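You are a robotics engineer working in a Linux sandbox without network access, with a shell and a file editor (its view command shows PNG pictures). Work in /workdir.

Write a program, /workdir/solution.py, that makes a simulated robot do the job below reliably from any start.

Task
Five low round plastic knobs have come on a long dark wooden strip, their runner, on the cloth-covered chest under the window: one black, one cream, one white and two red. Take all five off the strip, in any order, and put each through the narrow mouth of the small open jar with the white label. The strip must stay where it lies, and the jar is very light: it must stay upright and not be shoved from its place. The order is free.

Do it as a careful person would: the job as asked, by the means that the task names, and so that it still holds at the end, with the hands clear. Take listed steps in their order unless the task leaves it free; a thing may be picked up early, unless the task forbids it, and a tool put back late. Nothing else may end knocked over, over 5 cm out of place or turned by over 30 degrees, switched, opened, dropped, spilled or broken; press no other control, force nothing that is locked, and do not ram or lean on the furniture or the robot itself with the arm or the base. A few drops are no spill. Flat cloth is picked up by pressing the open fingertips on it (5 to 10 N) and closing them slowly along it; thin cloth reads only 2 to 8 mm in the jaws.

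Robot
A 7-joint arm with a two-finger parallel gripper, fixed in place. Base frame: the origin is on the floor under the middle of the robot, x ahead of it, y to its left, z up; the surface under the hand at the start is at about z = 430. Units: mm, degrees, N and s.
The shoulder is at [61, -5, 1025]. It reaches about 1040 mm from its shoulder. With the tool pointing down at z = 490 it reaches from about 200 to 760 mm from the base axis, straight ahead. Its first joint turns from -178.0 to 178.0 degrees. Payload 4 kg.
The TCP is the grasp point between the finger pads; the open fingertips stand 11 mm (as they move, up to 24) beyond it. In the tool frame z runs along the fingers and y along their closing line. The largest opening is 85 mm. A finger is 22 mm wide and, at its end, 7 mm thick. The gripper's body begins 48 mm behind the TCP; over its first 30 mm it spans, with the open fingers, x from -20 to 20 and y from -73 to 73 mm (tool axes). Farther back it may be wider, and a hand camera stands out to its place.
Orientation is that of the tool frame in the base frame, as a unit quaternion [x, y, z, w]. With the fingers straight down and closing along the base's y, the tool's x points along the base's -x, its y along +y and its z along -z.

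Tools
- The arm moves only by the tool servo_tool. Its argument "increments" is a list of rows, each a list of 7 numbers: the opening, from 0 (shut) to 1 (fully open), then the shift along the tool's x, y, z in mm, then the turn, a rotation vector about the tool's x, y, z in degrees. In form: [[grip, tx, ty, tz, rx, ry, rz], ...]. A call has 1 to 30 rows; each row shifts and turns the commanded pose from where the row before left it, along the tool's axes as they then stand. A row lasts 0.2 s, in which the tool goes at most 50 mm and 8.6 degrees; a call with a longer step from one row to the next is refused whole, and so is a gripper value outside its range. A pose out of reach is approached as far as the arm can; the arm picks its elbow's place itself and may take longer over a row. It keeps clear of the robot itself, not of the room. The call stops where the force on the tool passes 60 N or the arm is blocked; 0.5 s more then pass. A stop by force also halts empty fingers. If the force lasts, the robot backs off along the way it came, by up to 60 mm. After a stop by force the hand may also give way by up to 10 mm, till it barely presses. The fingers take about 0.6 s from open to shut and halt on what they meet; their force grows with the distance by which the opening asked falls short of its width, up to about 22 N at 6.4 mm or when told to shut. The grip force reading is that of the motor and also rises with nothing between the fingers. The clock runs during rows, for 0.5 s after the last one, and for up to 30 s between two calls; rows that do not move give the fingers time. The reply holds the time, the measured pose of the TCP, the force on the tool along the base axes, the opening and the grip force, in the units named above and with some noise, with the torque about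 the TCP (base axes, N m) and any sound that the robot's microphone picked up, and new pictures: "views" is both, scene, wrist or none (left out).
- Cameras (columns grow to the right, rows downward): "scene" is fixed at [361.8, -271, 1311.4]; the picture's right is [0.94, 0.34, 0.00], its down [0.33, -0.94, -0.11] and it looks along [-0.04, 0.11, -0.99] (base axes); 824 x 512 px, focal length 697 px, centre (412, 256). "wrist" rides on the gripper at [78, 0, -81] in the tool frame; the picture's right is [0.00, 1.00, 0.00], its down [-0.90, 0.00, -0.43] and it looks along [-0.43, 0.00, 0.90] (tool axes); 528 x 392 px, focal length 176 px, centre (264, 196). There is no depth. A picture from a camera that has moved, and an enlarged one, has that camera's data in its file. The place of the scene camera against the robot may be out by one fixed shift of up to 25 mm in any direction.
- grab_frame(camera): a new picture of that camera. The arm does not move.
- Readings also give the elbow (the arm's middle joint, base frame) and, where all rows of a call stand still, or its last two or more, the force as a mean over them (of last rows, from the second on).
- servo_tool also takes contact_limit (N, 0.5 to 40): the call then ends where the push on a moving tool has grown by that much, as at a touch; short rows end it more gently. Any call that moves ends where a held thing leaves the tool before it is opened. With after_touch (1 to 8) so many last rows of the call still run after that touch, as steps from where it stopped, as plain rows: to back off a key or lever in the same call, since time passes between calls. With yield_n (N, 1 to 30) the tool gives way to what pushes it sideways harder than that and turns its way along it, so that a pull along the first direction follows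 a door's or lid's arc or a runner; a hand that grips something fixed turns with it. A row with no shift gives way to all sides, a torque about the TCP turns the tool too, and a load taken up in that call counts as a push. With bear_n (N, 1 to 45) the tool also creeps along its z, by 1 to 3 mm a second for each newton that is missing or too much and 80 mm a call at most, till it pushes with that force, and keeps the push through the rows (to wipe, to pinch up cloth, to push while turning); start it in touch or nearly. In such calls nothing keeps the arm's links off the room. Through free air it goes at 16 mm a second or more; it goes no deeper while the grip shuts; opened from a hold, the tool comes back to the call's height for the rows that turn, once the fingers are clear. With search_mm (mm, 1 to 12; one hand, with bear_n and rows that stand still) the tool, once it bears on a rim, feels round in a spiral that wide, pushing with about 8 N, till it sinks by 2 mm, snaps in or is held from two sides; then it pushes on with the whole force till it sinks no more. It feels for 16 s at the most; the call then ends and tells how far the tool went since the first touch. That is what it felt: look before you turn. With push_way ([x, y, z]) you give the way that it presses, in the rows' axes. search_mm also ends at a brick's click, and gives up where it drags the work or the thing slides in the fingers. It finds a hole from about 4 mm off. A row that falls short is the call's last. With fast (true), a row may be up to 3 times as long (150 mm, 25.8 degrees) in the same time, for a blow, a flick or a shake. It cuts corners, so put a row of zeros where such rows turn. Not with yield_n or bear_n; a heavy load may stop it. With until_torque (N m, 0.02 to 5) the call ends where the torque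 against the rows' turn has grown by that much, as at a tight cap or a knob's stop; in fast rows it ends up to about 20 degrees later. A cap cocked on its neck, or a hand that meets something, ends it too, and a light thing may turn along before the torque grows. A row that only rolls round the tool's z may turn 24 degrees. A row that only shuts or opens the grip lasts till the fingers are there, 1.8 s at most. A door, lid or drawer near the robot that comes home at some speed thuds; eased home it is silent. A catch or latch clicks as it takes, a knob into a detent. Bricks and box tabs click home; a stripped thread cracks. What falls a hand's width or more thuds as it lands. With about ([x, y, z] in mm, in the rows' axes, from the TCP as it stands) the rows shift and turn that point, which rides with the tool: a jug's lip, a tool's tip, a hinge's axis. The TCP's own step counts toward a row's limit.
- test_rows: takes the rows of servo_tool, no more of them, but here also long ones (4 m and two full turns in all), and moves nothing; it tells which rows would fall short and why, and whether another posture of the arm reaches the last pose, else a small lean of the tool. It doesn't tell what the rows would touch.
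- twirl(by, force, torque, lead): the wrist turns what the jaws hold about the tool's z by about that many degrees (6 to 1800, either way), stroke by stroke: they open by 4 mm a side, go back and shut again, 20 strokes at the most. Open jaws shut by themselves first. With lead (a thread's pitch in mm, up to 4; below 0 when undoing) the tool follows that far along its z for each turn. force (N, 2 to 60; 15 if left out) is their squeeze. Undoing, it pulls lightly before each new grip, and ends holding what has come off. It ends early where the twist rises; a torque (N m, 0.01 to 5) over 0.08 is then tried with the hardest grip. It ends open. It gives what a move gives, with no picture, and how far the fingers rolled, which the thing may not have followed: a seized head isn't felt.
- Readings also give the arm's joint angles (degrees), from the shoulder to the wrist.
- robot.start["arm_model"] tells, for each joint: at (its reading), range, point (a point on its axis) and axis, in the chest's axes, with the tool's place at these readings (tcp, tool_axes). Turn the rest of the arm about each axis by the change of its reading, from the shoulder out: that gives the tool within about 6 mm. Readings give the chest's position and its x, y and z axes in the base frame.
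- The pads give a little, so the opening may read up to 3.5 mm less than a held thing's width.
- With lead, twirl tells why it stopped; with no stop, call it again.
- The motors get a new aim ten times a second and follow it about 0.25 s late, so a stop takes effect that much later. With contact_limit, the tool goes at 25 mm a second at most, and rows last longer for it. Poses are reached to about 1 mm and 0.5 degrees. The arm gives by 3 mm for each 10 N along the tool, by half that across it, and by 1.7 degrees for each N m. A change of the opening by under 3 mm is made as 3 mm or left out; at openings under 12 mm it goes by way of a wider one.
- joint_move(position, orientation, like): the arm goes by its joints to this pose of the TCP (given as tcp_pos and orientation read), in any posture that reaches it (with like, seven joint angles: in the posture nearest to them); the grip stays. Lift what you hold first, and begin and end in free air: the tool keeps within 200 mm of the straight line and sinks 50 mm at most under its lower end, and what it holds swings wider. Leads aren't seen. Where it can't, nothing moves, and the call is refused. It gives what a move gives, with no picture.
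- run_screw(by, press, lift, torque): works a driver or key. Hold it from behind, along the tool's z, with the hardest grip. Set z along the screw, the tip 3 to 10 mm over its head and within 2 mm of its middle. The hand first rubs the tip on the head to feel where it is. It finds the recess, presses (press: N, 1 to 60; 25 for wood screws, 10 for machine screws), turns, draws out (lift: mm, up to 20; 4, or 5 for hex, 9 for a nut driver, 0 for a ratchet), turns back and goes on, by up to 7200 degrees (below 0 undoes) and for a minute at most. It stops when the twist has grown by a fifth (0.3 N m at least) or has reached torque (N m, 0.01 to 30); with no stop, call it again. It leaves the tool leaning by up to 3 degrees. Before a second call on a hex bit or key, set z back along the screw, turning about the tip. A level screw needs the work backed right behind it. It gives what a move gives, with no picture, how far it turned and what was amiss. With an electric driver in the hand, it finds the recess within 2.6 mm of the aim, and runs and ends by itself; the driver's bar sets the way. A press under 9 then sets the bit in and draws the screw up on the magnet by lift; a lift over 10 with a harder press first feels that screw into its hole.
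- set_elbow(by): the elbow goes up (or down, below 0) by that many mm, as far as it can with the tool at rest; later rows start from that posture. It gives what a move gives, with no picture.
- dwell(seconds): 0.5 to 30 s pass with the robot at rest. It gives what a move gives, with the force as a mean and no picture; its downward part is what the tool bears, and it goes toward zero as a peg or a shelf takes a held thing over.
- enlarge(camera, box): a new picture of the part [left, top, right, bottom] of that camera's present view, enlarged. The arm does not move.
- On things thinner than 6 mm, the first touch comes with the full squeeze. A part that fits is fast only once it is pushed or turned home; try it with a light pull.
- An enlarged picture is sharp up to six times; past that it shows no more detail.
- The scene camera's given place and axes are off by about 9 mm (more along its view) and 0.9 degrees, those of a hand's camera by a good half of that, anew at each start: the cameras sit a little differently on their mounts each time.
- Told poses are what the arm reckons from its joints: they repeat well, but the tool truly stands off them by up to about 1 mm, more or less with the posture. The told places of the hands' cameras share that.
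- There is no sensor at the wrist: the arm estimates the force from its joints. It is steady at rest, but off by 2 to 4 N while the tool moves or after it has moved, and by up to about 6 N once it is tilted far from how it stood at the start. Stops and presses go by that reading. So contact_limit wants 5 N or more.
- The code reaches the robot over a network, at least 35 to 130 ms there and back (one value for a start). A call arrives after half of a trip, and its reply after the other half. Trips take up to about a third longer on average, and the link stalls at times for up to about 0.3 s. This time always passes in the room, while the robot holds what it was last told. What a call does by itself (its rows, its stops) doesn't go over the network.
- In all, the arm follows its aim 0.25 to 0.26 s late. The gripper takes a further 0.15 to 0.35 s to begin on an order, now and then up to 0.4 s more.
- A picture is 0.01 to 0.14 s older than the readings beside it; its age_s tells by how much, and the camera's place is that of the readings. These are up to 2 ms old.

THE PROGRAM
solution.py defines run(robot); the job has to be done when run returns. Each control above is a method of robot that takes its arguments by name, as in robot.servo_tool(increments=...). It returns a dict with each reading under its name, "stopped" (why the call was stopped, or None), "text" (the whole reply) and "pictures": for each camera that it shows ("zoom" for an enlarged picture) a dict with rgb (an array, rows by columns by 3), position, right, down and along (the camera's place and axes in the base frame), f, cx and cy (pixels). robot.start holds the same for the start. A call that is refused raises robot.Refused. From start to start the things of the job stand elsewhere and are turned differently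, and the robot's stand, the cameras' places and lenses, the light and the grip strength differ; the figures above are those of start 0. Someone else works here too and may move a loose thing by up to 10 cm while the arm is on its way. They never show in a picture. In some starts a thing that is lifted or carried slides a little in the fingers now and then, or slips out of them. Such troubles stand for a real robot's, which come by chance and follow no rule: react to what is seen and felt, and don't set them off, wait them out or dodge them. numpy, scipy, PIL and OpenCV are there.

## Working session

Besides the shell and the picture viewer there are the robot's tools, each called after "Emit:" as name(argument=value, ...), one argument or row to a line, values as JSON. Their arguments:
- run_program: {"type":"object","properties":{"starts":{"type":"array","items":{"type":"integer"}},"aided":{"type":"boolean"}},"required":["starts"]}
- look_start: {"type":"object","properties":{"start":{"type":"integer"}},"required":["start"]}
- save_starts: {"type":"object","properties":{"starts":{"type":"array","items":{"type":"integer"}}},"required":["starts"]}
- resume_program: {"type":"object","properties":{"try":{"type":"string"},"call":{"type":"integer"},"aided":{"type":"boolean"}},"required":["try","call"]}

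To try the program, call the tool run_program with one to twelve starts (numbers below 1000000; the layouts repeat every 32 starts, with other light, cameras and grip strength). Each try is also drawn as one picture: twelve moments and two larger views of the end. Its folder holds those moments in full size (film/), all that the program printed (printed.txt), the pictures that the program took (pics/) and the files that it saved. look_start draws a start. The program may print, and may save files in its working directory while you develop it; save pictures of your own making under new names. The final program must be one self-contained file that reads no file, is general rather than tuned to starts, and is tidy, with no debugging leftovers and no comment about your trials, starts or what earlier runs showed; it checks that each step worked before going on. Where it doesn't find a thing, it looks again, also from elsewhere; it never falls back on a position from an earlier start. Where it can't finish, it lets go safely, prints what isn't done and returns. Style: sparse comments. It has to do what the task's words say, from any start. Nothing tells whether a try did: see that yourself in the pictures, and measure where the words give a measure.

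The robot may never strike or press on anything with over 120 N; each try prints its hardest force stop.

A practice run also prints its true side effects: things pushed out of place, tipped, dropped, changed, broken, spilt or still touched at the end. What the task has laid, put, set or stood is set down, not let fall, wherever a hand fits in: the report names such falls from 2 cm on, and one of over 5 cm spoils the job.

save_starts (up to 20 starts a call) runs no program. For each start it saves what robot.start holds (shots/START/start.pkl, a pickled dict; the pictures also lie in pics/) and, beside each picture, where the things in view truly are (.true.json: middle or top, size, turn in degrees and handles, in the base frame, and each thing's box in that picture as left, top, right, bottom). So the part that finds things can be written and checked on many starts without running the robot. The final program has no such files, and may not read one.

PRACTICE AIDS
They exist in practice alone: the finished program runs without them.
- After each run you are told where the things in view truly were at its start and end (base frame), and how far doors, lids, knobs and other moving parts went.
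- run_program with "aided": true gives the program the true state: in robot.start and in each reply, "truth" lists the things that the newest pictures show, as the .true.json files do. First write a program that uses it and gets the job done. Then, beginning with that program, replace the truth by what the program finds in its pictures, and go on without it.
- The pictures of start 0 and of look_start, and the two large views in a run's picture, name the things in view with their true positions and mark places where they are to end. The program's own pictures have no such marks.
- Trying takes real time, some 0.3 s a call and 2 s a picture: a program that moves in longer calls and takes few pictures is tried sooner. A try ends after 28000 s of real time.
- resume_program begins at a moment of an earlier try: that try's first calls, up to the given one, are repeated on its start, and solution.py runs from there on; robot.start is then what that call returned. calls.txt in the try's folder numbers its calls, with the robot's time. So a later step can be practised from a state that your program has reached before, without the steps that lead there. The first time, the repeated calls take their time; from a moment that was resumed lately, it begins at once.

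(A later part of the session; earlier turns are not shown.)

Emit:
run_program(
  starts=[101,102,103,104,105,106,107,108],
)

```text
start 101: the program ran to its end; ended at 176 s after 100 calls; force stops 0; side effects: none; picture: runs/011_start101/film.png
truly, at the start (base frame, mm): spare knob middle [503.0, -126.0, 449.0], turned -45.0 degrees; small jar middle [481.0, -308.0, 473.0], turned -134.0 degrees; spare knob middle [469.0, -160.0, 449.0], turned -45.0 degrees; spare knob middle [435.0, -194.0, 449.0], turned -45.0 degrees; spare knob middle [401.0, -228.0, 449.0], turned -45.0 degrees; spare knob middle [367.0, -262.0, 449.0], turned -45.0 degrees; laptop space bar middle [285.0, -504.0, 743.0], slid to -0.0 (shut 0.0, open 2.0); laptop middle [265.0, -549.0, 743.0], turned -153.0 degrees; laptop enter key middle [177.0, -608.0, 758.0], slid to -0.0 (shut 0.0, open 2.0); laptop record key middle [334.0, -539.0, 761.0], slid to -0.0 (shut 0.0, open 2.0); laptop stand middle [278.0, -615.0, 602.0], turned -153.0 degrees; laptop lid middle [346.0, -712.0, 916.0], turned to 134.1 degrees (shut 0.0, open 136.0); effects board middle [316.0, -621.0, 500.0], turned -153.0 degrees; effects board down footswitch middle [473.0, -456.0, 510.0], slid to -0.0 (shut 0.0, open 3.0); padded sleeve middle [308.0, -605.0, 449.0], turned -153.0 degrees; effects cable middle [494.0, -580.0, 567.0]
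truly, at the end (base frame, mm): small jar middle [481.0, -308.0, 473.0], turned -134.0 degrees; spare knob middle [473.0, -317.0, 456.0], turned -45.0 degrees; spare knob middle [495.0, -312.0, 443.0], turned -55.0 degrees; dry fingerboard middle [435.0, -194.0, 436.0], turned -135.0 degrees; manuscript book middle [715.0, -204.0, 743.0], turned -116.0 degrees; music stand middle [763.0, -227.0, 692.0], turned -116.0 degrees; effects board down footswitch middle [473.0, -456.0, 510.0], slid to -0.0 (shut 0.0, open 3.0); mouse mat middle [676.0, -174.0, 440.0], turned -118.0 degrees; coiled string middle [583.0, -376.0, 433.0], turned -135.0 degrees; effects board up footswitch middle [388.0, -500.0, 510.0], slid to -0.0 (shut 0.0, open 3.0); computer mouse middle [726.0, -200.0, 452.0], turned -100.0 degrees; small jar lid middle [566.0, -453.0, 439.0], turned -134.0 degrees; laptop space bar middle [285.0, -504.0, 743.0], slid to -0.0 (shut 0.0, open 2.0); effects board drive knob middle [538.0, -545.0, 521.0], turned to 150.0 degrees (shut 0.0, open 300.0); effects board tone knob middle [510.0, -555.0, 520.0], turned to 150.0 degrees (shut 0.0, open 300.0); laptop record key middle [334.0, -539.0, 761.0], slid to -0.0 (shut 0.0, open 2.0)
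truly, parts that move: laptop space bar slides from 0 (shut) to 2 (open) mm: -0 at the start, -0 to -0 on the way, -0 at the end; laptop enter key slides from 0 (shut) to 2 (open) mm: -0 at the start, -0 to -0 on the way, -0 at the end; laptop record key slides from 0 (shut) to 2 (open) mm: -0 at the start, -0 to -0 on the way, -0 at the end; laptop lid turns from 0 (shut) to 136 (open) degrees: 134.1 at the start, 134.1 to 134.1 on the way, 134.1 at the end; effects board down footswitch slides from 0 (shut) to 3 (open) mm: -0 at the start, -0 to -0 on the way, -0 at the end; effects board drive knob turns from 0 (shut) to 300 (open) degrees: 150 at the start, 150 to 150 on the way, 150 at the end; effects board tone knob turns from 0 (shut) to 300 (open) degrees: 150 at the start, 150 to 150 on the way, 150 at the end; effects board level knob turns from 0 (shut) to 300 (open) degrees: 150 at the start, 150 to 150 on the way, 150 at the end
All five knobs are in the jar.

start 102: the program ran to its end; ended at 190 s after 116 calls; force stops 1, the hardest at 60 N; side effects: none; picture: runs/011_start102/film.png
truly, at the start (base frame, mm): spare knob middle [467.0, -162.0, 449.0], turned -45.0 degrees; small jar middle [446.0, -343.0, 473.0], turned -134.0 degrees; spare knob middle [433.0, -196.0, 449.0], turned -45.0 degrees; spare knob middle [400.0, -230.0, 449.0], turned -45.0 degrees; spare knob middle [366.0, -264.0, 449.0], turned -45.0 degrees; spare knob middle [332.0, -298.0, 449.0], turned -45.0 degrees; hygrometer middle [724.0, 2.0, 496.0], turned -127.0 degrees; manuscript book middle [680.0, -239.0, 743.0], turned -116.0 degrees; music stand middle [728.0, -263.0, 692.0], turned -116.0 degrees; dry fingerboard middle [400.0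, -230.0, 436.0], turned -135.0 degrees
truly, at the end (base frame, mm): spare knob middle [435.0, -351.0, 457.0], turned 109.0 degrees; small jar middle [446.0, -343.0, 473.0], turned -134.0 degrees; spare knob middle [451.0, -353.0, 448.0], turned -171.0 degrees; dry fingerboard middle [400.0, -230.0, 436.0], turned -135.0 degrees; effects board down footswitch middle [438.0, -492.0, 510.0], slid to -0.0 (shut 0.0, open 3.0); manuscript book middle [680.0, -239.0, 743.0], turned -116.0 degrees; music stand middle [728.0, -263.0, 692.0], turned -116.0 degrees; mouse mat middle [640.0, -209.0, 440.0], turned -118.0 degrees; coiled string middle [548.0, -411.0, 433.0], turned -135.0 degrees; effects board up footswitch middle [353.0, -535.0, 510.0], slid to -0.0 (shut 0.0, open 3.0); small jar lid middle [531.0, -488.0, 439.0], turned -134.0 degrees; computer mouse middle [691.0, -235.0, 452.0], turned -100.0 degrees; laptop space bar middle [249.0, -539.0, 743.0], slid to -0.0 (shut 0.0, open 2.0); effects board drive knob middle [503.0, -580.0, 521.0], turned to 150.0 degrees (shut 0.0, open 300.0); effects board tone knob middle [474.0, -590.0, 520.0], turned to 150.0 degrees (shut 0.0, open 300.0); laptop record key middle [299.0, -575.0, 761.0], slid to -0.0 (shut 0.0, open 2.0)
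truly, parts that move: laptop space bar slides from 0 (shut) to 2 (open) mm: -0 at the start, -0 to -0 on the way, -0 at the end; laptop record key slides from 0 (shut) to 2 (open) mm: -0 at the start, -0 to -0 on the way, -0 at the end; effects board down footswitch slides from 0 (shut) to 3 (open) mm: -0 at the start, -0 to -0 on the way, -0 at the end; effects board up footswitch slides from 0 (shut) to 3 (open) mm: -0 at the start, -0 to -0 on the way, -0 at the end; effects board drive knob turns from 0 (shut) to 300 (open) degrees: 150 at the start, 150 to 150 on the way, 150 at the end; effects board tone knob turns from 0 (shut) to 300 (open) degrees: 150 at the start, 150 to 150 on the way, 150 at the end; effects board level knob turns from 0 (shut) to 300 (open) degrees: 150 at the start, 150 to 150 on the way, 150 at the end; effects board rate knob turns from 0 (shut) to 300 (open) degrees: 150 at the start, 150 to 150 on the way, 150 at the end
All five knobs are in the jar.

start 103: the program ran to its end; ended at 204 s after 121 calls; force stops 1, the hardest at 60 N; side effects: none; picture: runs/011_start103/film.png
truly, at the start (base frame, mm): spare knob middle [503.0, -197.0, 449.0], turned -45.0 degrees; small jar middle [481.0, -379.0, 473.0], turned -134.0 degrees; spare knob middle [469.0, -231.0, 449.0], turned -45.0 degrees; spare knob middle [435.0, -265.0, 449.0], turned -45.0 degrees; spare knob middle [401.0, -299.0, 449.0], turned -45.0 degrees; spare knob middle [367.0, -333.0, 449.0], turned -45.0 degrees; green amp power switch middle [748.0, 204.0, 543.0], turned to 12.0 degrees (shut -12.0, open 12.0); green amp master knob middle [758.0, 247.0, 542.0], turned to 90.0 degrees (shut 0.0, open 300.0); green amp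 notch knob middle [769.0, 279.0, 542.0], turned to 0.0 degrees (shut 0.0, open 300.0); hygrometer middle [760.0, -33.0, 496.0], turned -127.0 degrees
truly, at the end (base frame, mm): spare knob middle [477.0, -394.0, 457.0], turned 43.0 degrees; small jar middle [481.0, -379.0, 473.0], turned -134.0 degrees; spare knob middle [480.0, -371.0, 459.0], turned -85.0 degrees; spare knob middle [487.0, -394.0, 443.0], turned -23.0 degrees; dry fingerboard middle [435.0, -265.0, 436.0], turned -135.0 degrees; manuscript book middle [715.0, -274.0, 743.0], turned -116.0 degrees; music stand middle [763.0, -298.0, 692.0], turned -116.0 degrees; mouse mat middle [676.0, -245.0, 440.0], turned -118.0 degrees; coiled string middle [583.0, -447.0, 433.0], turned -135.0 degrees; effects board up footswitch middle [388.0, -570.0, 510.0], slid to -0.0 (shut 0.0, open 3.0); small jar lid middle [566.0, -524.0, 439.0], turned -134.0 degrees; computer mouse middle [726.0, -271.0, 452.0], turned -100.0 degrees; laptop space bar middle [285.0, -574.0, 743.0], slid to -0.0 (shut 0.0, open 2.0); effects board drive knob middle [538.0, -616.0, 521.0], turned to 150.0 degrees (shut 0.0, open 300.0); effects cable middle [494.0, -650.0, 567.0]; tape measure middle [679.0, -528.0, 447.0], turned -115.0 degrees
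truly, parts that move: green amp power switch turns from -12 (shut) to 12 (open) degrees: 12 at the start, 12 to 12 on the way, 12 at the end; green amp master knob turns from 0 (shut) to 300 (open) degrees: 90 at the start, 90 to 90 on the way, 90 at the end; green amp notch knob turns from 0 (shut) to 300 (open) degrees: 0 at the start, 0 to 0 on the way, 0 at the end; laptop space bar slides from 0 (shut) to 2 (open) mm: -0 at the start, -0 to -0 on the way, -0 at the end; effects board down footswitch slides from 0 (shut) to 3 (open) mm: -0 at the start, -0 to -0 on the way, -0 at the end; effects board drive knob turns from 0 (shut) to 300 (open) degrees: 150 at the start, 150 to 150 on the way, 150 at the end; effects board up footswitch slides from 0 (shut) to 3 (open) mm: -0 at the start, -0 to -0 on the way, -0 at the end
All five knobs are in the jar.

start 104: the program ran to its end; ended at 160 s after 100 calls; force stops 0; side effects: none; picture: runs/011_start104/film.png
truly, at the start (base frame, mm): spare knob middle [538.0, -162.0, 449.0], turned -45.0 degrees; small jar middle [517.0, -343.0, 473.0], turned -134.0 degrees; spare knob middle [504.0, -196.0, 449.0], turned -45.0 degrees; spare knob middle [470.0, -230.0, 449.0], turned -45.0 degrees; spare knob middle [436.0, -264.0, 449.0], turned -45.0 degrees; spare knob middle [402.0, -298.0, 449.0], turned -45.0 degrees; laptop space bar middle [320.0, -539.0, 743.0], slid to -0.0 (shut 0.0, open 2.0); laptop middle [300.0, -584.0, 743.0], turned -153.0 degrees; dry fingerboard middle [470.0, -230.0, 436.0], turned -135.0 degrees; effects board down footswitch middle [508.0, -492.0, 510.0], slid to -0.0 (shut 0.0, open 3.0); effects board up footswitch middle [424.0, -535.0,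 510.0], slid to -0.0 (shut 0.0, open 3.0); manuscript book middle [750.0, -239.0, 743.0], turned -116.0 degrees; effects board rhythm footswitch middle [339.0, -578.0, 510.0], slid to -0.0 (shut 0.0, open 3.0); effects cable middle [529.0, -615.0, 567.0]; music stand middle [799.0, -263.0, 692.0], turned -116.0 degrees
truly, at the end (base frame, mm): spare knob middle [521.0, -343.0, 466.0], turned -60.0 degrees; small jar middle [517.0, -343.0, 473.0], turned -134.0 degrees; spare knob middle [517.0, -354.0, 448.0], turned 69.0 degrees; dry fingerboard middle [470.0, -230.0, 436.0], turned -135.0 degrees; manuscript book middle [750.0, -239.0, 743.0], turned -116.0 degrees; music stand middle [799.0, -263.0, 692.0], turned -116.0 degrees; effects board down footswitch middle [508.0, -492.0, 510.0], slid to -0.0 (shut 0.0, open 3.0); mouse mat middle [711.0, -209.0, 440.0], turned -118.0 degrees; coiled string middle [618.0, -412.0, 433.0], turned -135.0 degrees; effects board up footswitch middle [424.0, -535.0, 510.0], slid to -0.0 (shut 0.0, open 3.0); computer mouse middle [762.0, -235.0, 452.0], turned -100.0 degrees; small jar lid middle [601.0, -488.0, 439.0], turned -134.0 degrees; effects board drive knob middle [574.0, -580.0, 521.0], turned to 150.0 degrees (shut 0.0, open 300.0); effects board tone knob middle [545.0, -590.0, 520.0], turned to 150.0 degrees (shut 0.0, open 300.0); effects cable middle [529.0, -615.0, 567.0]; effects board level knob middle [520.0, -608.0, 521.0], turned to 150.0 degrees (shut 0.0, open 300.0)
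truly, parts that move: laptop space bar slides from 0 (shut) to 2 (open) mm: -0 at the start, -0 to -0 on the way, -0 at the end; effects board down footswitch slides from 0 (shut) to 3 (open) mm: -0 at the start, -0 to -0 on the way, -0 at the end; effects board up footswitch slides from 0 (shut) to 3 (open) mm: -0 at the start, -0 to -0 on the way, -0 at the end; effects board rhythm footswitch slides from 0 (shut) to 3 (open) mm: -0 at the start, -0 to -0 on the way, -0 at the end; effects board drive knob turns from 0 (shut) to 300 (open) degrees: 150 at the start, 150 to 150 on the way, 150 at the end; effects board tone knob turns from 0 (shut) to 300 (open) degrees: 150 at the start, 150 to 150 on the way, 150 at the end; effects board level knob turns from 0 (shut) to 300 (open) degrees: 150 at the start, 150 to 150 on the way, 150 at the end
All five knobs are in the jar.

start 105: the program ran to its end; ended at 165 s after 106 calls; force stops 0; side effects: none; picture: runs/011_start105/film.png
truly, at the start (base frame, mm): spare knob middle [538.0, -91.0, 449.0], turned -45.0 degrees; small jar middle [517.0, -272.0, 473.0], turned -134.0 degrees; spare knob middle [504.0, -125.0, 449.0], turned -45.0 degrees; spare knob middle [470.0, -159.0, 449.0], turned -45.0 degrees; spare knob middle [436.0, -193.0, 449.0], turned -45.0 degrees; spare knob middle [402.0, -227.0, 449.0], turned -45.0 degrees; manuscript book middle [750.0, -168.0, 743.0], turned -116.0 degrees; music stand middle [799.0, -192.0, 692.0], turned -116.0 degrees; dry fingerboard middle [470.0, -159.0, 436.0], turned -135.0 degrees; laptop space bar middle [320.0, -468.0, 743.0], slid to -0.0 (shut 0.0, open 2.0); laptop record key middle [370.0, -504.0, 761.0], slid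 to -0.0 (shut 0.0, open 2.0); effects board down footswitch middle [508.0, -421.0, 510.0], slid to -0.0 (shut 0.0, open 3.0); mouse mat middle [711.0, -139.0, 440.0], turned -118.0 degrees; laptop middle [300.0, -514.0, 743.0], turned -153.0 degrees; coiled string middle [619.0, -340.0, 432.0], turned -135.0 degrees; computer mouse middle [762.0, -165.0, 452.0], turned -100.0 degrees
truly, at the end (base frame, mm): spare knob middle [511.0, -275.0, 456.0], turned -160.0 degrees; small jar middle [517.0, -272.0, 473.0], turned -134.0 degrees; spare knob middle [532.0, -271.0, 456.0], turned -137.0 degrees; spare knob middle [524.0, -286.0, 443.0], turned 53.0 degrees; dry fingerboard middle [470.0, -159.0, 436.0], turned -135.0 degrees; effects board down footswitch middle [508.0, -421.0, 510.0], slid to -0.0 (shut 0.0, open 3.0); manuscript book middle [750.0, -168.0, 743.0], turned -116.0 degrees; music stand middle [799.0, -192.0, 692.0], turned -116.0 degrees; mouse mat middle [711.0, -139.0, 440.0], turned -118.0 degrees; coiled string middle [618.0, -341.0, 433.0], turned -135.0 degrees; effects board up footswitch middle [424.0, -464.0, 510.0], slid to -0.0 (shut 0.0, open 3.0); small jar lid middle [601.0, -418.0, 439.0], turned -134.0 degrees; computer mouse middle [762.0, -165.0, 452.0], turned -100.0 degrees; laptop space bar middle [320.0, -468.0, 743.0], slid to -0.0 (shut 0.0, open 2.0); effects board drive knob middle [574.0, -510.0, 521.0], turned to 150.0 degrees (shut 0.0, open 300.0); laptop record key middle [370.0, -504.0, 761.0], slid to -0.0 (shut 0.0, open 2.0)
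truly, parts that move: laptop space bar slides from 0 (shut) to 2 (open) mm: -0 at the start, -0 to -0 on the way, -0 at the end; laptop record key slides from 0 (shut) to 2 (open) mm: -0 at the start, -0 to -0 on the way, -0 at the end; effects board down footswitch slides from 0 (shut) to 3 (open) mm: -0 at the start, -0 to -0 on the way, -0 at the end; effects board up footswitch slides from 0 (shut) to 3 (open) mm: -0 at the start, -0 to -0 on the way, -0 at the end; effects board drive knob turns from 0 (shut) to 300 (open) degrees: 150 at the start, 150 to 150 on the way, 150 at the end; effects board rhythm footswitch slides from 0 (shut) to 3 (open) mm: -0 at the start, -0 to -0 on the way, -0 at the end; effects board tone knob turns from 0 (shut) to 300 (open) degrees: 150 at the start, 150 to 150 on the way, 150 at the end; effects board level knob turns from 0 (shut) to 300 (open) degrees: 150 at the start, 150 to 150 on the way, 150 at the end
All five knobs are in the jar.

start 106: the program ran to its end; ended at 452 s after 229 calls; force stops 0; side effects: none; picture: runs/011_start106/film.png
truly, at the start (base frame, mm): spare knob middle [503.0, -126.0, 449.0], turned -45.0 degrees; small jar middle [481.0, -308.0, 473.0], turned -134.0 degrees; spare knob middle [469.0, -160.0, 449.0], turned -45.0 degrees; spare knob middle [435.0, -194.0, 449.0], turned -45.0 degrees; spare knob middle [401.0, -228.0, 449.0], turned -45.0 degrees; spare knob middle [367.0, -262.0, 449.0], turned -45.0 degrees; green amp power switch middle [748.0, 274.0, 543.0], turned to 12.0 degrees (shut -12.0, open 12.0); manuscript book middle [715.0, -204.0, 743.0], turned -116.0 degrees; hygrometer middle [760.0, 37.0, 496.0], turned -127.0 degrees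; green amp notch knob middle [769.0, 350.0, 542.0], turned to 0.0 degrees (shut 0.0, open 300.0); music stand middle [763.0, -227.0, 692.0], turned -116.0 degrees
truly, at the end (base frame, mm): spare knob middle [503.0, -126.0, 449.0], turned -45.0 degrees; small jar middle [481.0, -308.0, 473.0], turned -134.0 degrees; spare knob middle [469.0, -160.0, 449.0], turned -45.0 degrees; spare knob middle [435.0, -194.0, 449.0], turned -45.0 degrees; spare knob middle [401.0, -228.0, 449.0], turned -45.0 degrees; spare knob middle [367.0, -262.0, 449.0], turned -45.0 degrees; dry fingerboard middle [435.0, -194.0, 436.0], turned -135.0 degrees; effects board down footswitch middle [473.0, -456.0, 510.0], slid to -0.0 (shut 0.0, open 3.0); coiled string middle [583.0, -376.0, 432.0], turned -135.0 degrees; effects board up footswitch middle [388.0, -500.0, 510.0], slid to -0.0 (shut 0.0, open 3.0); mouse mat middle [676.0, -174.0, 440.0], turned -118.0 degrees; small jar lid middle [566.0, -452.0, 439.0], turned -135.0 degrees; music stand middle [763.0, -227.0, 692.0], turned -116.0 degrees; laptop space bar middle [285.0, -504.0, 743.0], slid to -0.0 (shut 0.0, open 2.0); effects board rhythm footswitch middle [304.0, -543.0, 510.0], slid to -0.0 (shut 0.0, open 3.0); manuscript book middle [715.0, -204.0, 743.0], turned -116.0 degrees
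truly, parts that move: green amp power switch turns from -12 (shut) to 12 (open) degrees: 12 at the start, 12 to 12 on the way, 12 at the end; green amp notch knob turns from 0 (shut) to 300 (open) degrees: 0 at the start, 0 to 0 on the way, 0 at the end; laptop space bar slides from 0 (shut) to 2 (open) mm: -0 at the start, -0 to -0 on the way, -0 at the end; laptop record key slides from 0 (shut) to 2 (open) mm: -0 at the start, -0 to -0 on the way, -0 at the end; effects board down footswitch slides from 0 (shut) to 3 (open) mm: -0 at the start, -0 to -0 on the way, -0 at the end; effects board up footswitch slides from 0 (shut) to 3 (open) mm: -0 at the start, -0 to -0 on the way, -0 at the end; effects board rhythm footswitch slides from 0 (shut) to 3 (open) mm: -0 at the start, -0 to -0 on the way, -0 at the end
Not done: 5 of the 5 knobs did not get into the jar as far as could be seen.

start 107: the program ran to its end; ended at 174 s after 106 calls; force stops 0; side effects: none; picture: runs/011_start107/film.png
truly, at the start (base frame, mm): spare knob middle [467.0, -162.0, 449.0], turned -45.0 degrees; small jar middle [446.0, -343.0, 473.0], turned -134.0 degrees; spare knob middle [433.0, -196.0, 449.0], turned -45.0 degrees; spare knob middle [400.0, -230.0, 449.0], turned -45.0 degrees; spare knob middle [366.0, -264.0, 449.0], turned -45.0 degrees; spare knob middle [332.0, -298.0, 449.0], turned -45.0 degrees; laptop space bar middle [249.0, -539.0, 743.0], slid to -0.0 (shut 0.0, open 2.0); laptop middle [229.0, -584.0, 743.0], turned -153.0 degrees; laptop record key middle [299.0, -575.0, 761.0], slid to -0.0 (shut 0.0, open 2.0); effects board up footswitch middle [353.0, -535.0, 510.0], slid to -0.0 (shut 0.0, open 3.0); laptop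 stand middle [242.0, -650.0, 602.0], turned -153.0 degrees; effects board down footswitch middle [438.0, -492.0, 510.0], slid to -0.0 (shut 0.0, open 3.0); laptop lid middle [311.0, -747.0, 916.0], turned to 134.1 degrees (shut 0.0, open 136.0); effects board expression pedal middle [86.0, -743.0, 539.0], turned to -6.0 degrees (shut -8.0, open 8.0); effects board middle [280.0, -657.0, 500.0], turned -153.0 degrees; padded sleeve middle [272.0, -641.0, 449.0], turned -153.0 degrees
truly, at the end (base frame, mm): spare knob middle [461.0, -338.0, 448.0], turned -99.0 degrees; small jar middle [446.0, -343.0, 473.0], turned -134.0 degrees; spare knob middle [444.0, -351.0, 459.0], turned -51.0 degrees; dry fingerboard middle [400.0, -230.0, 436.0], turned -135.0 degrees; manuscript book middle [680.0, -239.0, 743.0], turned -116.0 degrees; music stand middle [728.0, -263.0, 692.0], turned -116.0 degrees; mouse mat middle [640.0, -209.0, 440.0], turned -118.0 degrees; effects board down footswitch middle [438.0, -492.0, 510.0], slid to -0.0 (shut 0.0, open 3.0); coiled string middle [548.0, -411.0, 433.0], turned -135.0 degrees; effects board up footswitch middle [353.0, -535.0, 510.0], slid to -0.0 (shut 0.0, open 3.0); computer mouse middle [691.0, -235.0, 452.0], turned -100.0 degrees; small jar lid middle [531.0, -488.0, 439.0], turned -134.0 degrees; laptop space bar middle [249.0, -539.0, 743.0], slid to -0.0 (shut 0.0, open 2.0); effects board drive knob middle [503.0, -580.0, 521.0], turned to 150.0 degrees (shut 0.0, open 300.0); effects board tone knob middle [474.0, -590.0, 520.0], turned to 150.0 degrees (shut 0.0, open 300.0); laptop record key middle [299.0, -575.0, 761.0], slid to -0.0 (shut 0.0, open 2.0)
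truly, parts that move: laptop space bar slides from 0 (shut) to 2 (open) mm: -0 at the start, -0 to -0 on the way, -0 at the end; laptop record key slides from 0 (shut) to 2 (open) mm: -0 at the start, -0 to -0 on the way, -0 at the end; effects board up footswitch slides from 0 (shut) to 3 (open) mm: -0 at the start, -0 to -0 on the way, -0 at the end; effects board down footswitch slides from 0 (shut) to 3 (open) mm: -0 at the start, -0 to -0 on the way, -0 at the end; laptop lid turns from 0 (shut) to 136 (open) degrees: 134.1 at the start, 134.1 to 134.1 on the way, 134.1 at the end; effects board expression pedal turns from -8 (shut) to 8 (open) degrees: -6 at the start, -6 to -6 on the way, -6 at the end; effects board drive knob turns from 0 (shut) to 300 (open) degrees: 150 at the start, 150 to 150 on the way, 150 at the end; effects board tone knob turns from 0 (shut) to 300 (open) degrees: 150 at the start, 150 to 150 on the way, 150 at the end
All five knobs are in the jar.

start 108: the program ran to its end; ended at 177 s after 100 calls; force stops 0; side effects: none; picture: runs/011_start108/film.png
truly, at the start (base frame, mm): spare knob middle [503.0, -197.0, 449.0], turned -45.0 degrees; small jar middle [481.0, -379.0, 473.0], turned -134.0 degrees; spare knob middle [469.0, -231.0, 449.0], turned -45.0 degrees; spare knob middle [435.0, -265.0, 449.0], turned -45.0 degrees; spare knob middle [401.0, -299.0, 449.0], turned -45.0 degrees; spare knob middle [367.0, -333.0, 449.0], turned -45.0 degrees; laptop space bar middle [285.0, -574.0, 743.0], slid to -0.0 (shut 0.0, open 2.0); laptop enter key middle [177.0, -679.0, 758.0], slid to -0.0 (shut 0.0, open 2.0); laptop middle [265.0, -620.0, 743.0], turned -153.0 degrees; laptop record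 key middle [334.0, -610.0, 761.0], slid to -0.0 (shut 0.0, open 2.0); interface cable middle [82.0, -776.0, 652.0]; effects board expression pedal middle [122.0, -778.0, 539.0], turned to -6.0 degrees (shut -8.0, open 8.0); laptop stand middle [278.0, -685.0, 602.0], turned -153.0 degrees; effects board up footswitch middle [388.0, -570.0, 510.0], slid to -0.0 (shut 0.0, open 3.0); laptop lid middle [346.0, -783.0, 916.0], turned to 134.1 degrees (shut 0.0, open 136.0); effects board middle [316.0, -692.0, 500.0], turned -153.0 degrees
truly, at the end (base frame, mm): spare knob middle [476.0, -388.0, 455.0], turned -13.0 degrees; small jar middle [481.0, -379.0, 473.0], turned -134.0 degrees; spare knob middle [488.0, -390.0, 443.0], turned 175.0 degrees; dry fingerboard middle [435.0, -265.0, 436.0], turned -135.0 degrees; effects board down footswitch middle [473.0, -527.0, 510.0], slid to -0.0 (shut 0.0, open 3.0); manuscript book middle [715.0, -274.0, 743.0], turned -116.0 degrees; music stand middle [763.0, -298.0, 692.0], turned -116.0 degrees; mouse mat middle [676.0, -245.0, 440.0], turned -118.0 degrees; coiled string middle [583.0, -447.0, 433.0], turned -135.0 degrees; effects board up footswitch middle [388.0, -570.0, 510.0], slid to -0.0 (shut 0.0, open 3.0); small jar lid middle [566.0, -524.0, 439.0], turned -134.0 degrees; computer mouse middle [726.0, -271.0, 452.0], turned -100.0 degrees; laptop space bar middle [285.0, -574.0, 743.0], slid to -0.0 (shut 0.0, open 2.0); effects board drive knob middle [538.0, -616.0, 521.0], turned to 150.0 degrees (shut 0.0, open 300.0); effects board tone knob middle [510.0, -626.0, 520.0], turned to 150.0 degrees (shut 0.0, open 300.0); laptop record key middle [334.0, -610.0, 761.0], slid to -0.0 (shut 0.0, open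 2.0)
truly, parts that move: laptop space bar slides from 0 (shut) to 2 (open) mm: -0 at the start, -0 to -0 on the way, -0 at the end; laptop enter key slides from 0 (shut) to 2 (open) mm: -0 at the start, -0 to -0 on the way, -0 at the end; laptop record key slides from 0 (shut) to 2 (open) mm: -0 at the start, -0 to -0 on the way, -0 at the end; effects board expression pedal turns from -8 (shut) to 8 (open) degrees: -6 at the start, -6 to -6 on the way, -6 at the end; effects board up footswitch slides from 0 (shut) to 3 (open) mm: -0 at the start, -0 to -0 on the way, -0 at the end; laptop lid turns from 0 (shut) to 136 (open) degrees: 134.1 at the start, 134.1 to 134.1 on the way, 134.1 at the end; effects board down footswitch slides from 0 (shut) to 3 (open) mm: -0 at the start, -0 to -0 on the way, -0 at the end; effects board drive knob turns from 0 (shut) to 300 (open) degrees: 150 at the start, 150 to 150 on the way, 150 at the end
All five knobs are in the jar.
```

```bash
cd /workdir; for s in 102 103; do echo == $s; grep -n -B3 -A4 "60 N\|passed\|too large" runs/011_start$s/log.txt | cut -c1-250 | head -24; done; echo == 106; head -32 runs/011_start106/log.txt | cut -c1-230; echo; grep -h "^feel" runs/011_*/log.txt | cut -c1-16 | tr '\n' ' '
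```

```text
== 102
== 103
== 106
move [ 436.2 -186.2  823.9] True t14.7 e[-0.6 -0.2  0.2] g85.1 F[0.6, 0.9, -0.8] j7 138.5  
move [ 457.2 -207.5  642. ] True t22.8 e[ 0.7  0.  -0.2] g85.1 F[-0.1, 0.1, -0.5] j7 131.7  
find_strip None jar None top 460.0 yaw -45.3
move [ 454.7 -218.7  610. ] True t26.1 e[ 0.5 -0.1 -0.2] g85.1 F[0.1, -1.2, 0.2] j7 155.9  
move [ 454.7 -218.7  610. ] True t29.3 e[ 0.1 -0.4  0.4] g85.1 F[-0.7, -1.0, -0.9] j7 103.6  
move [ 454.7 -218.7  660. ] True t31.5 e[-0.1  0.3  0.1] g85.1 F[-0.7, -0.5, -1.1] j7 133.6  
calibrate True [5.08, 0.73, -10.0, -0.11, 0.28, 0.08] top 460.0 n 42 med 0.42 max 1.57
move [ 454.7 -218.7  660. ] True t34.8 e[-0.1  0.4 -0.2] g85.1 F[-0.7, -0.4, -1.1] j7 133.5  
survey [[469.0, -159.6, 460.0], [400.1, -227.2, 460.0], [502.7, -125.6, 460.0], [434.7, -193.9, 460.0], [365.6, -261.1, 460.0]] jar [ 480.5 -307.3  516. ]
move [ 400.1 -227.2  579.8] True t37.4 e[ 0.1  0.5 -0.7] g31.4 F[-0.7, -1.3, 0.0] j7 130.3  
move [ 400.1 -227.2  518. ] True t40.6 e[0.5 0.  0.1] g31.4 F[0.4, -1.8, -0.5] j7 128.6  
hover (array([ 400.1, -227.2,  460. ]), np.float64(-45.30710900988262)) -> (array([ 400.7, -227.1,  460. ]), [array([ 435.3, -193.2,  460. ]), array([ 400.7, -227.1,  460. ]), array([ 366.2, -260. ,  462. ])])
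move [ 400.7 -227.1  518. ] True t42.1 e[ 0.1 -0.2  0.4] g31.4 F[0.4, -1.8, -0.5] j7 128.6  
jaws (41.0,) 41.2 0.1 
move [ 400.7 -227.1  498.6] True t45.2 e[-0.7  0.1 -0.4] g41.2 F[-0.2, -0.3, -1.8] j7 128.5  
move [ 400.7 -227.1  466.6] True t51.4 e[-0.4  0.3 -1.3] g41.2 F[-1.5, -1.1, -0.3] j7 127.7  
move [ 400.3 -226.8  473.3] True t52.3 e[ 0.5 -0.4  1. ] g41.2 F[-1.3, -0.2, -1.3] j7 127.7  
feel None jar [ 480.5 -307.3  516. ] top 460.0 yaw -45.3
pick False jar [ 480.5 -307.3  516. ] top 460.0 yaw -45.3
move [ 400.8 -227.2  585. ] True t54.0 e[-0.1  0.2 -0.5] g41.2 F[-0.4, -0.8, 0.1] j7 134.9  
move [ 454.7 -218.7  660. ] True t55.6 e[-0.4  0.6  0. ] g84.8 F[0.4, -0.4, -0.4] j7 134.5  
survey [[468.8, -159.8, 460.0], [399.9, -227.4, 460.0], [434.4, -193.9, 460.0], [502.5, -125.7, 460.0], [365.3, -261.3, 460.0]] jar [ 480.3 -307.6  516. ]
move [ 399.9 -227.4  580. ] True t58.2 e[ 0.2 -0.2 -0.8] g31.4 F[-0.8, -1.9, -1.2] j7 133.0  
move [ 399.9 -227.4  518. ] True t61.4 e[-0.5  0.1  0.2] g31.4 F[1.2, -2.4, 0.5] j7 131.2  
hover (array([ 399.9, -227.4,  460. ]), np.float64(-45.30710900988262)) -> (array([ 400.5, -227.2,  460. ]), [array([ 435. , -193.4,  460. ]), array([ 400.5, -227.2,  460. ]), array([ 366., -260.,  462.])])
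move [ 400.5 -227.2  518. ] True t62.9 e[0.4 0.1 0.5] g31.4 F[-2.6, -1.5, 0.0] j7 130.3  
jaws (41.0,) 41.2 0.1 
move [ 400.5 -227.2  498.6] True t66.0 e[0.2 0.  0. ] g41.2 F[-0.9, -1.3, -0.1] j7 129.8  
move [ 400.5 -227.2  466.6] True t72.1 e[-0.3  0.  -0.8] g41.2 F[-1.7, -1.4, -0.3] j7 129.1  
move [ 400.2 -227.2  473.8] True t73.1 e[ 0.6 -0.6  0.2] g41.2 F[-0.6, -2.2, -1.4] j7 129.1  
feel None jar [ 480.3 -307.6  516. ] top 460.0 yaw -45.3
pick False jar [ 480.3 -307.6  516. ] top 460.0 yaw -45.3

feel 441.8373326 feel 441.6373326 feel 441.5373326 feel 441.5373326 feel 441.7373326 feel 442.1373326 feel 441.2373326 feel None jar [  feel None jar [  feel None jar [  feel None jar [  feel None jar [  feel None jar [  feel None jar [  feel None jar [  feel None jar [  feel None jar [  feel None jar [  feel None jar [  feel None jar [  feel None jar [  feel None jar [  feel None jar [  feel None jar [  feel None jar [  feel None jar [  feel None jar [  feel 441.9373326 feel 441.8373326 
```

```bash
cd /workdir; for s in 102 103; do echo == $s; grep -n "False" runs/011_start$s/log.txt | cut -c1-330 ; done
```

```text
== 102
17:move [ 366.  -263.3  448.6] False t46.8 e[ 0.1 -0.7 15.6] g41.1 F[0.7, 1.0, 2.1] j7 134.7 stopped in row 18: the force on the tool changed by as much as was asked; the commanded pose now lies on the row's line, as far along as the tool got 
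78:move [ 434.  -196.3  492.8] False t126.6 e[-0.5  0.3 -9.4] g0.0 F[1.8, 0.3, 0.5] j7 119.0 stopped in row 2: the held thing left the tool; the commanded pose is now the measured one 
79:deliver False jar [ 446.1 -344.5  497.6] top 441.6 yaw -45.0
108:move [ 465.7 -159.   454.2] False t172.2 e[-0.1 -0.1  9.9] g41.7 F[0.6, 2.0, 3.4] j7 111.4 stopped in row 22: the force on the tool changed by as much as was asked; the commanded pose now lies on the row's line, as far along as the tool got 
== 103
16:move [ 402.1 -299.6  460.6] False t51.2 e[0.3 0.6 3.5] g41.5 F[1.1, 0.5, 0.2] j7 140.9 stopped in row 27: the force on the tool changed by as much as was asked; the commanded pose now lies on the row's line, as far along as the tool got 
73:pick False jar [ 481.5 -379.2  497.5] top 441.5 yaw -45.5
103:deliver False jar [ 482.1 -379.7  497.5] top 441.5 yaw -45.5
114:move [ 502.4 -194.   454.1] False t186.0 e[ 0.6  0.4 10.2] g41.5 F[0.7, 0.4, -1.2] j7 123.1 stopped in row 22: the force on the tool changed by as much as was asked; the commanded pose now lies on the row's line, as far along as the tool got 
```

```bash
cd /workdir; sed -n '70,116p' runs/011_start102/log.txt | grep -v "^move.*True" | cut -c1-250; echo;  sed -n '66,118p' runs/011_start103/log.txt | cut -c1-200 | sed -n '1,10p;30,53p'; grep -i "force\|stop" runs/011_start10[23]/calls.txt runs/011_start10[23]/printed.txt | head
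```

```text
survey [[433.7, -195.1, 441.6], [467.5, -160.7, 441.6]] jar [ 446.1 -344.5  497.6]
hover (array([ 433.7, -195.1,  441.6]), np.float64(-45.035043142880504)) -> (array([ 434.4, -195.9,  441.6]), [array([ 433.5, -195.1,  443.6]), array([ 464.6, -159.8,  447.6])])
jaws (0,) 15.9 39.2 
pick True jar [ 446.1 -344.5  497.6] top 441.6 yaw -45.0
move [ 434.  -196.3  492.8] False t126.6 e[-0.5  0.3 -9.4] g0.0 F[1.8, 0.3, 0.5] j7 119.0 stopped in row 2: the held thing left the tool; the commanded pose is now the measured one 
deliver False jar [ 446.1 -344.5  497.6] top 441.6 yaw -45.0
jaws (24,) 24.0 0.1 
survey [[436.5, -193.5, 441.6], [467.6, -160.4, 441.6]] jar [ 446.2 -344.1  497.6]
hover (array([ 436.5, -193.5,  441.6]), np.float64(-45.035043142880504)) -> (array([ 437.4, -194.9,  441.6]), [array([ 436.6, -194. ,  443.6]), array([ 464.9, -159.9,  447.6])])
jaws (0,) 15.6 39.1 
pick True jar [ 446.2 -344.1  497.6] top 441.6 yaw -45.0
jaws (24,) 24.0 0.0 
jaws (0,) 0.0 30.7 
deliver True jar [ 445.9 -343.   497.6] top 441.6 yaw -45.0
survey [[467.7, -160.5, 441.6]] jar [ 446.2 -344.4  497.6]
hover (array([ 467.7, -160.5,  441.6]), np.float64(-45.035043142880504)) -> (array([ 465.7, -159. ,  447.6]), [array([ 465.7, -159. ,  447.6])])
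jaws (41.0,) 41.7 0.0 
move [ 465.7 -159.   454.2] False t172.2 e[-0.1 -0.1  9.9] g41.7 F[0.6, 2.0, 3.4] j7 111.4 stopped in row 22: the force on the tool changed by as much as was asked; the commanded pose now lies on the row's line, as far along as the tool got 
feel 441.53733267741734 jar [ 446.2 -344.4  497.6] top 441.6 yaw -45.0
jaws (0,) 15.9 38.8 
pick True jar [ 446.2 -344.4  497.6] top 441.6 yaw -45.0

deliver True jar [ 482.5 -379.3  497.5] top 441.5 yaw -45.5
move [ 482.7 -379.3  566.5] True t118.1 e[ 0.   0.  -0.2] g0.0 F[1.0, 0.4, -0.5] j7 151.3  
move [ 456.8 -284.6  641.5] True t119.8 e[ 0.1 -0.2 -0. ] g85.2 F[0.8, 0.1, -0.6] j7 139.2  
survey [[470.4, -230.4, 441.5], [504.5, -196.3, 441.5]] jar [ 481.5 -379.2  497.5]
move [ 470.4 -230.4  561.5] True t122.4 e[0.4 0.4 0.4] g30.8 F[0.4, 0.8, -1.3] j7 129.5  
move [ 470.4 -230.4  499.5] True t125.7 e[ 0.3 -0.1  0.3] g30.8 F[0.5, 0.7, -0.2] j7 128.1  
hover (array([ 470.4, -230.4,  441.5]), np.float64(-45.509133011945416)) -> None
pick False jar [ 481.5 -379.2  497.5] top 441.5 yaw -45.5
move [ 470.7 -230.5  566.5] True t127.5 e[-0.3 -0.4  0.3] g30.8 F[0.9, -0.2, -1.1] j7 130.6  
move [ 456.8 -284.6  641.5] True t129.1 e[-0.6  0.2 -0.3] g84.8 F[1.7, 0.2, -1.3] j7 138.9  
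move [ 505.  -196.7  561.7] True t156.2 e[0.2 0.1 0.2] g31.2 F[0.6, 0.0, -1.7] j7 126.6  
move [ 505.  -196.7  499.5] True t159.4 e[-0.1  0.9 -0.2] g31.2 F[1.9, 0.6, -0.7] j7 125.3  
hover (array([ 505. , -196.7,  441.5]), np.float64(-45.509133011945416)) -> (array([ 503.9, -197.4,  441.5]), [array([ 503.1, -196.4,  443.5])])
move [ 503.9 -197.4  499.5] True t161.1 e[ 0.1 -0.5  0.4] g31.2 F[1.7, 0.1, -0.5] j7 125.1  
move [ 503.9 -197.4  470.5] True t163.0 e[-0.   0.3 -0.3] g31.2 F[1.7, -0.4, -1.5] j7 124.7  
jaws (0,) 16.0 22.0 
pick True jar [ 482.1 -379.7  497.5] top 441.5 yaw -45.5
move [ 503.2 -198.   492.5] True t165.5 e[0.3 0.8 0.1] g0.0 F[1.2, 0.5, -2.1] j7 124.6  
deliver False jar [ 482.1 -379.7  497.5] top 441.5 yaw -45.5
jaws (24,) 24.0 0.1 
move [ 503.7 -197.2  566.5] True t168.4 e[-0.4 -0.4  0.3] g24.0 F[1.2, 0.5, -1.5] j7 125.2  
move [ 456.8 -284.6  641.5] True t170.2 e[ 0.3  0.4 -0.6] g85.2 F[1.1, -0.5, -1.6] j7 136.8  
survey [[505.9, -195.6, 441.5]] jar [ 482.  -379.2  497.5]
move [ 505.9 -195.6  560.9] True t173.2 e[ 0.2 -0.8 -0.1] g31.5 F[1.5, 0.4, -0.7] j7 125.1  
move [ 505.9 -195.6  499.5] True t176.4 e[-0.2  0.4  0.6] g31.5 F[1.0, 0.6, -0.8] j7 123.6  
hover (array([ 505.9, -195.6,  441.5]), np.float64(-45.509133011945416)) -> (array([ 502.4, -194. ,  447.5]), [array([ 502.4, -194. ,  447.5])])
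move [ 502.4 -194.   505.5] True t177.9 e[-0.6  0.4 -0.2] g31.5 F[1.8, -0.3, -1.0] j7 123.6  
jaws (41.0,) 41.5 0.0 
move [ 502.4 -194.   486.1] True t181.0 e[ 0.1 -0.1 -0.4] g41.5 F[1.4, 0.4, -1.1] j7 123.5  
move [ 502.4 -194.   454.1] False t186.0 e[ 0.6  0.4 10.2] g41.5 F[0.7, 0.4, -1.2] j7 123.1 stopped in row 22: the force on the tool changed by as much as was asked; the commanded pose now lies on the
move [ 503.  -193.6  472.3] True t186.9 e[-0.7  0.1 -0.4] g41.5 F[1.3, 0.3, -1.2] j7 123.1  
feel 441.7373326774173 jar [ 482.  -379.2  497.5] top 441.5 yaw -45.5
move [ 502.4 -194.   470.7] True t187.8 e[ 0.2 -0.4 -0.1] g41.5 F[1.2, 1.2, -1.1] j7 123.2  
jaws (0,) 16.0 21.6 
```

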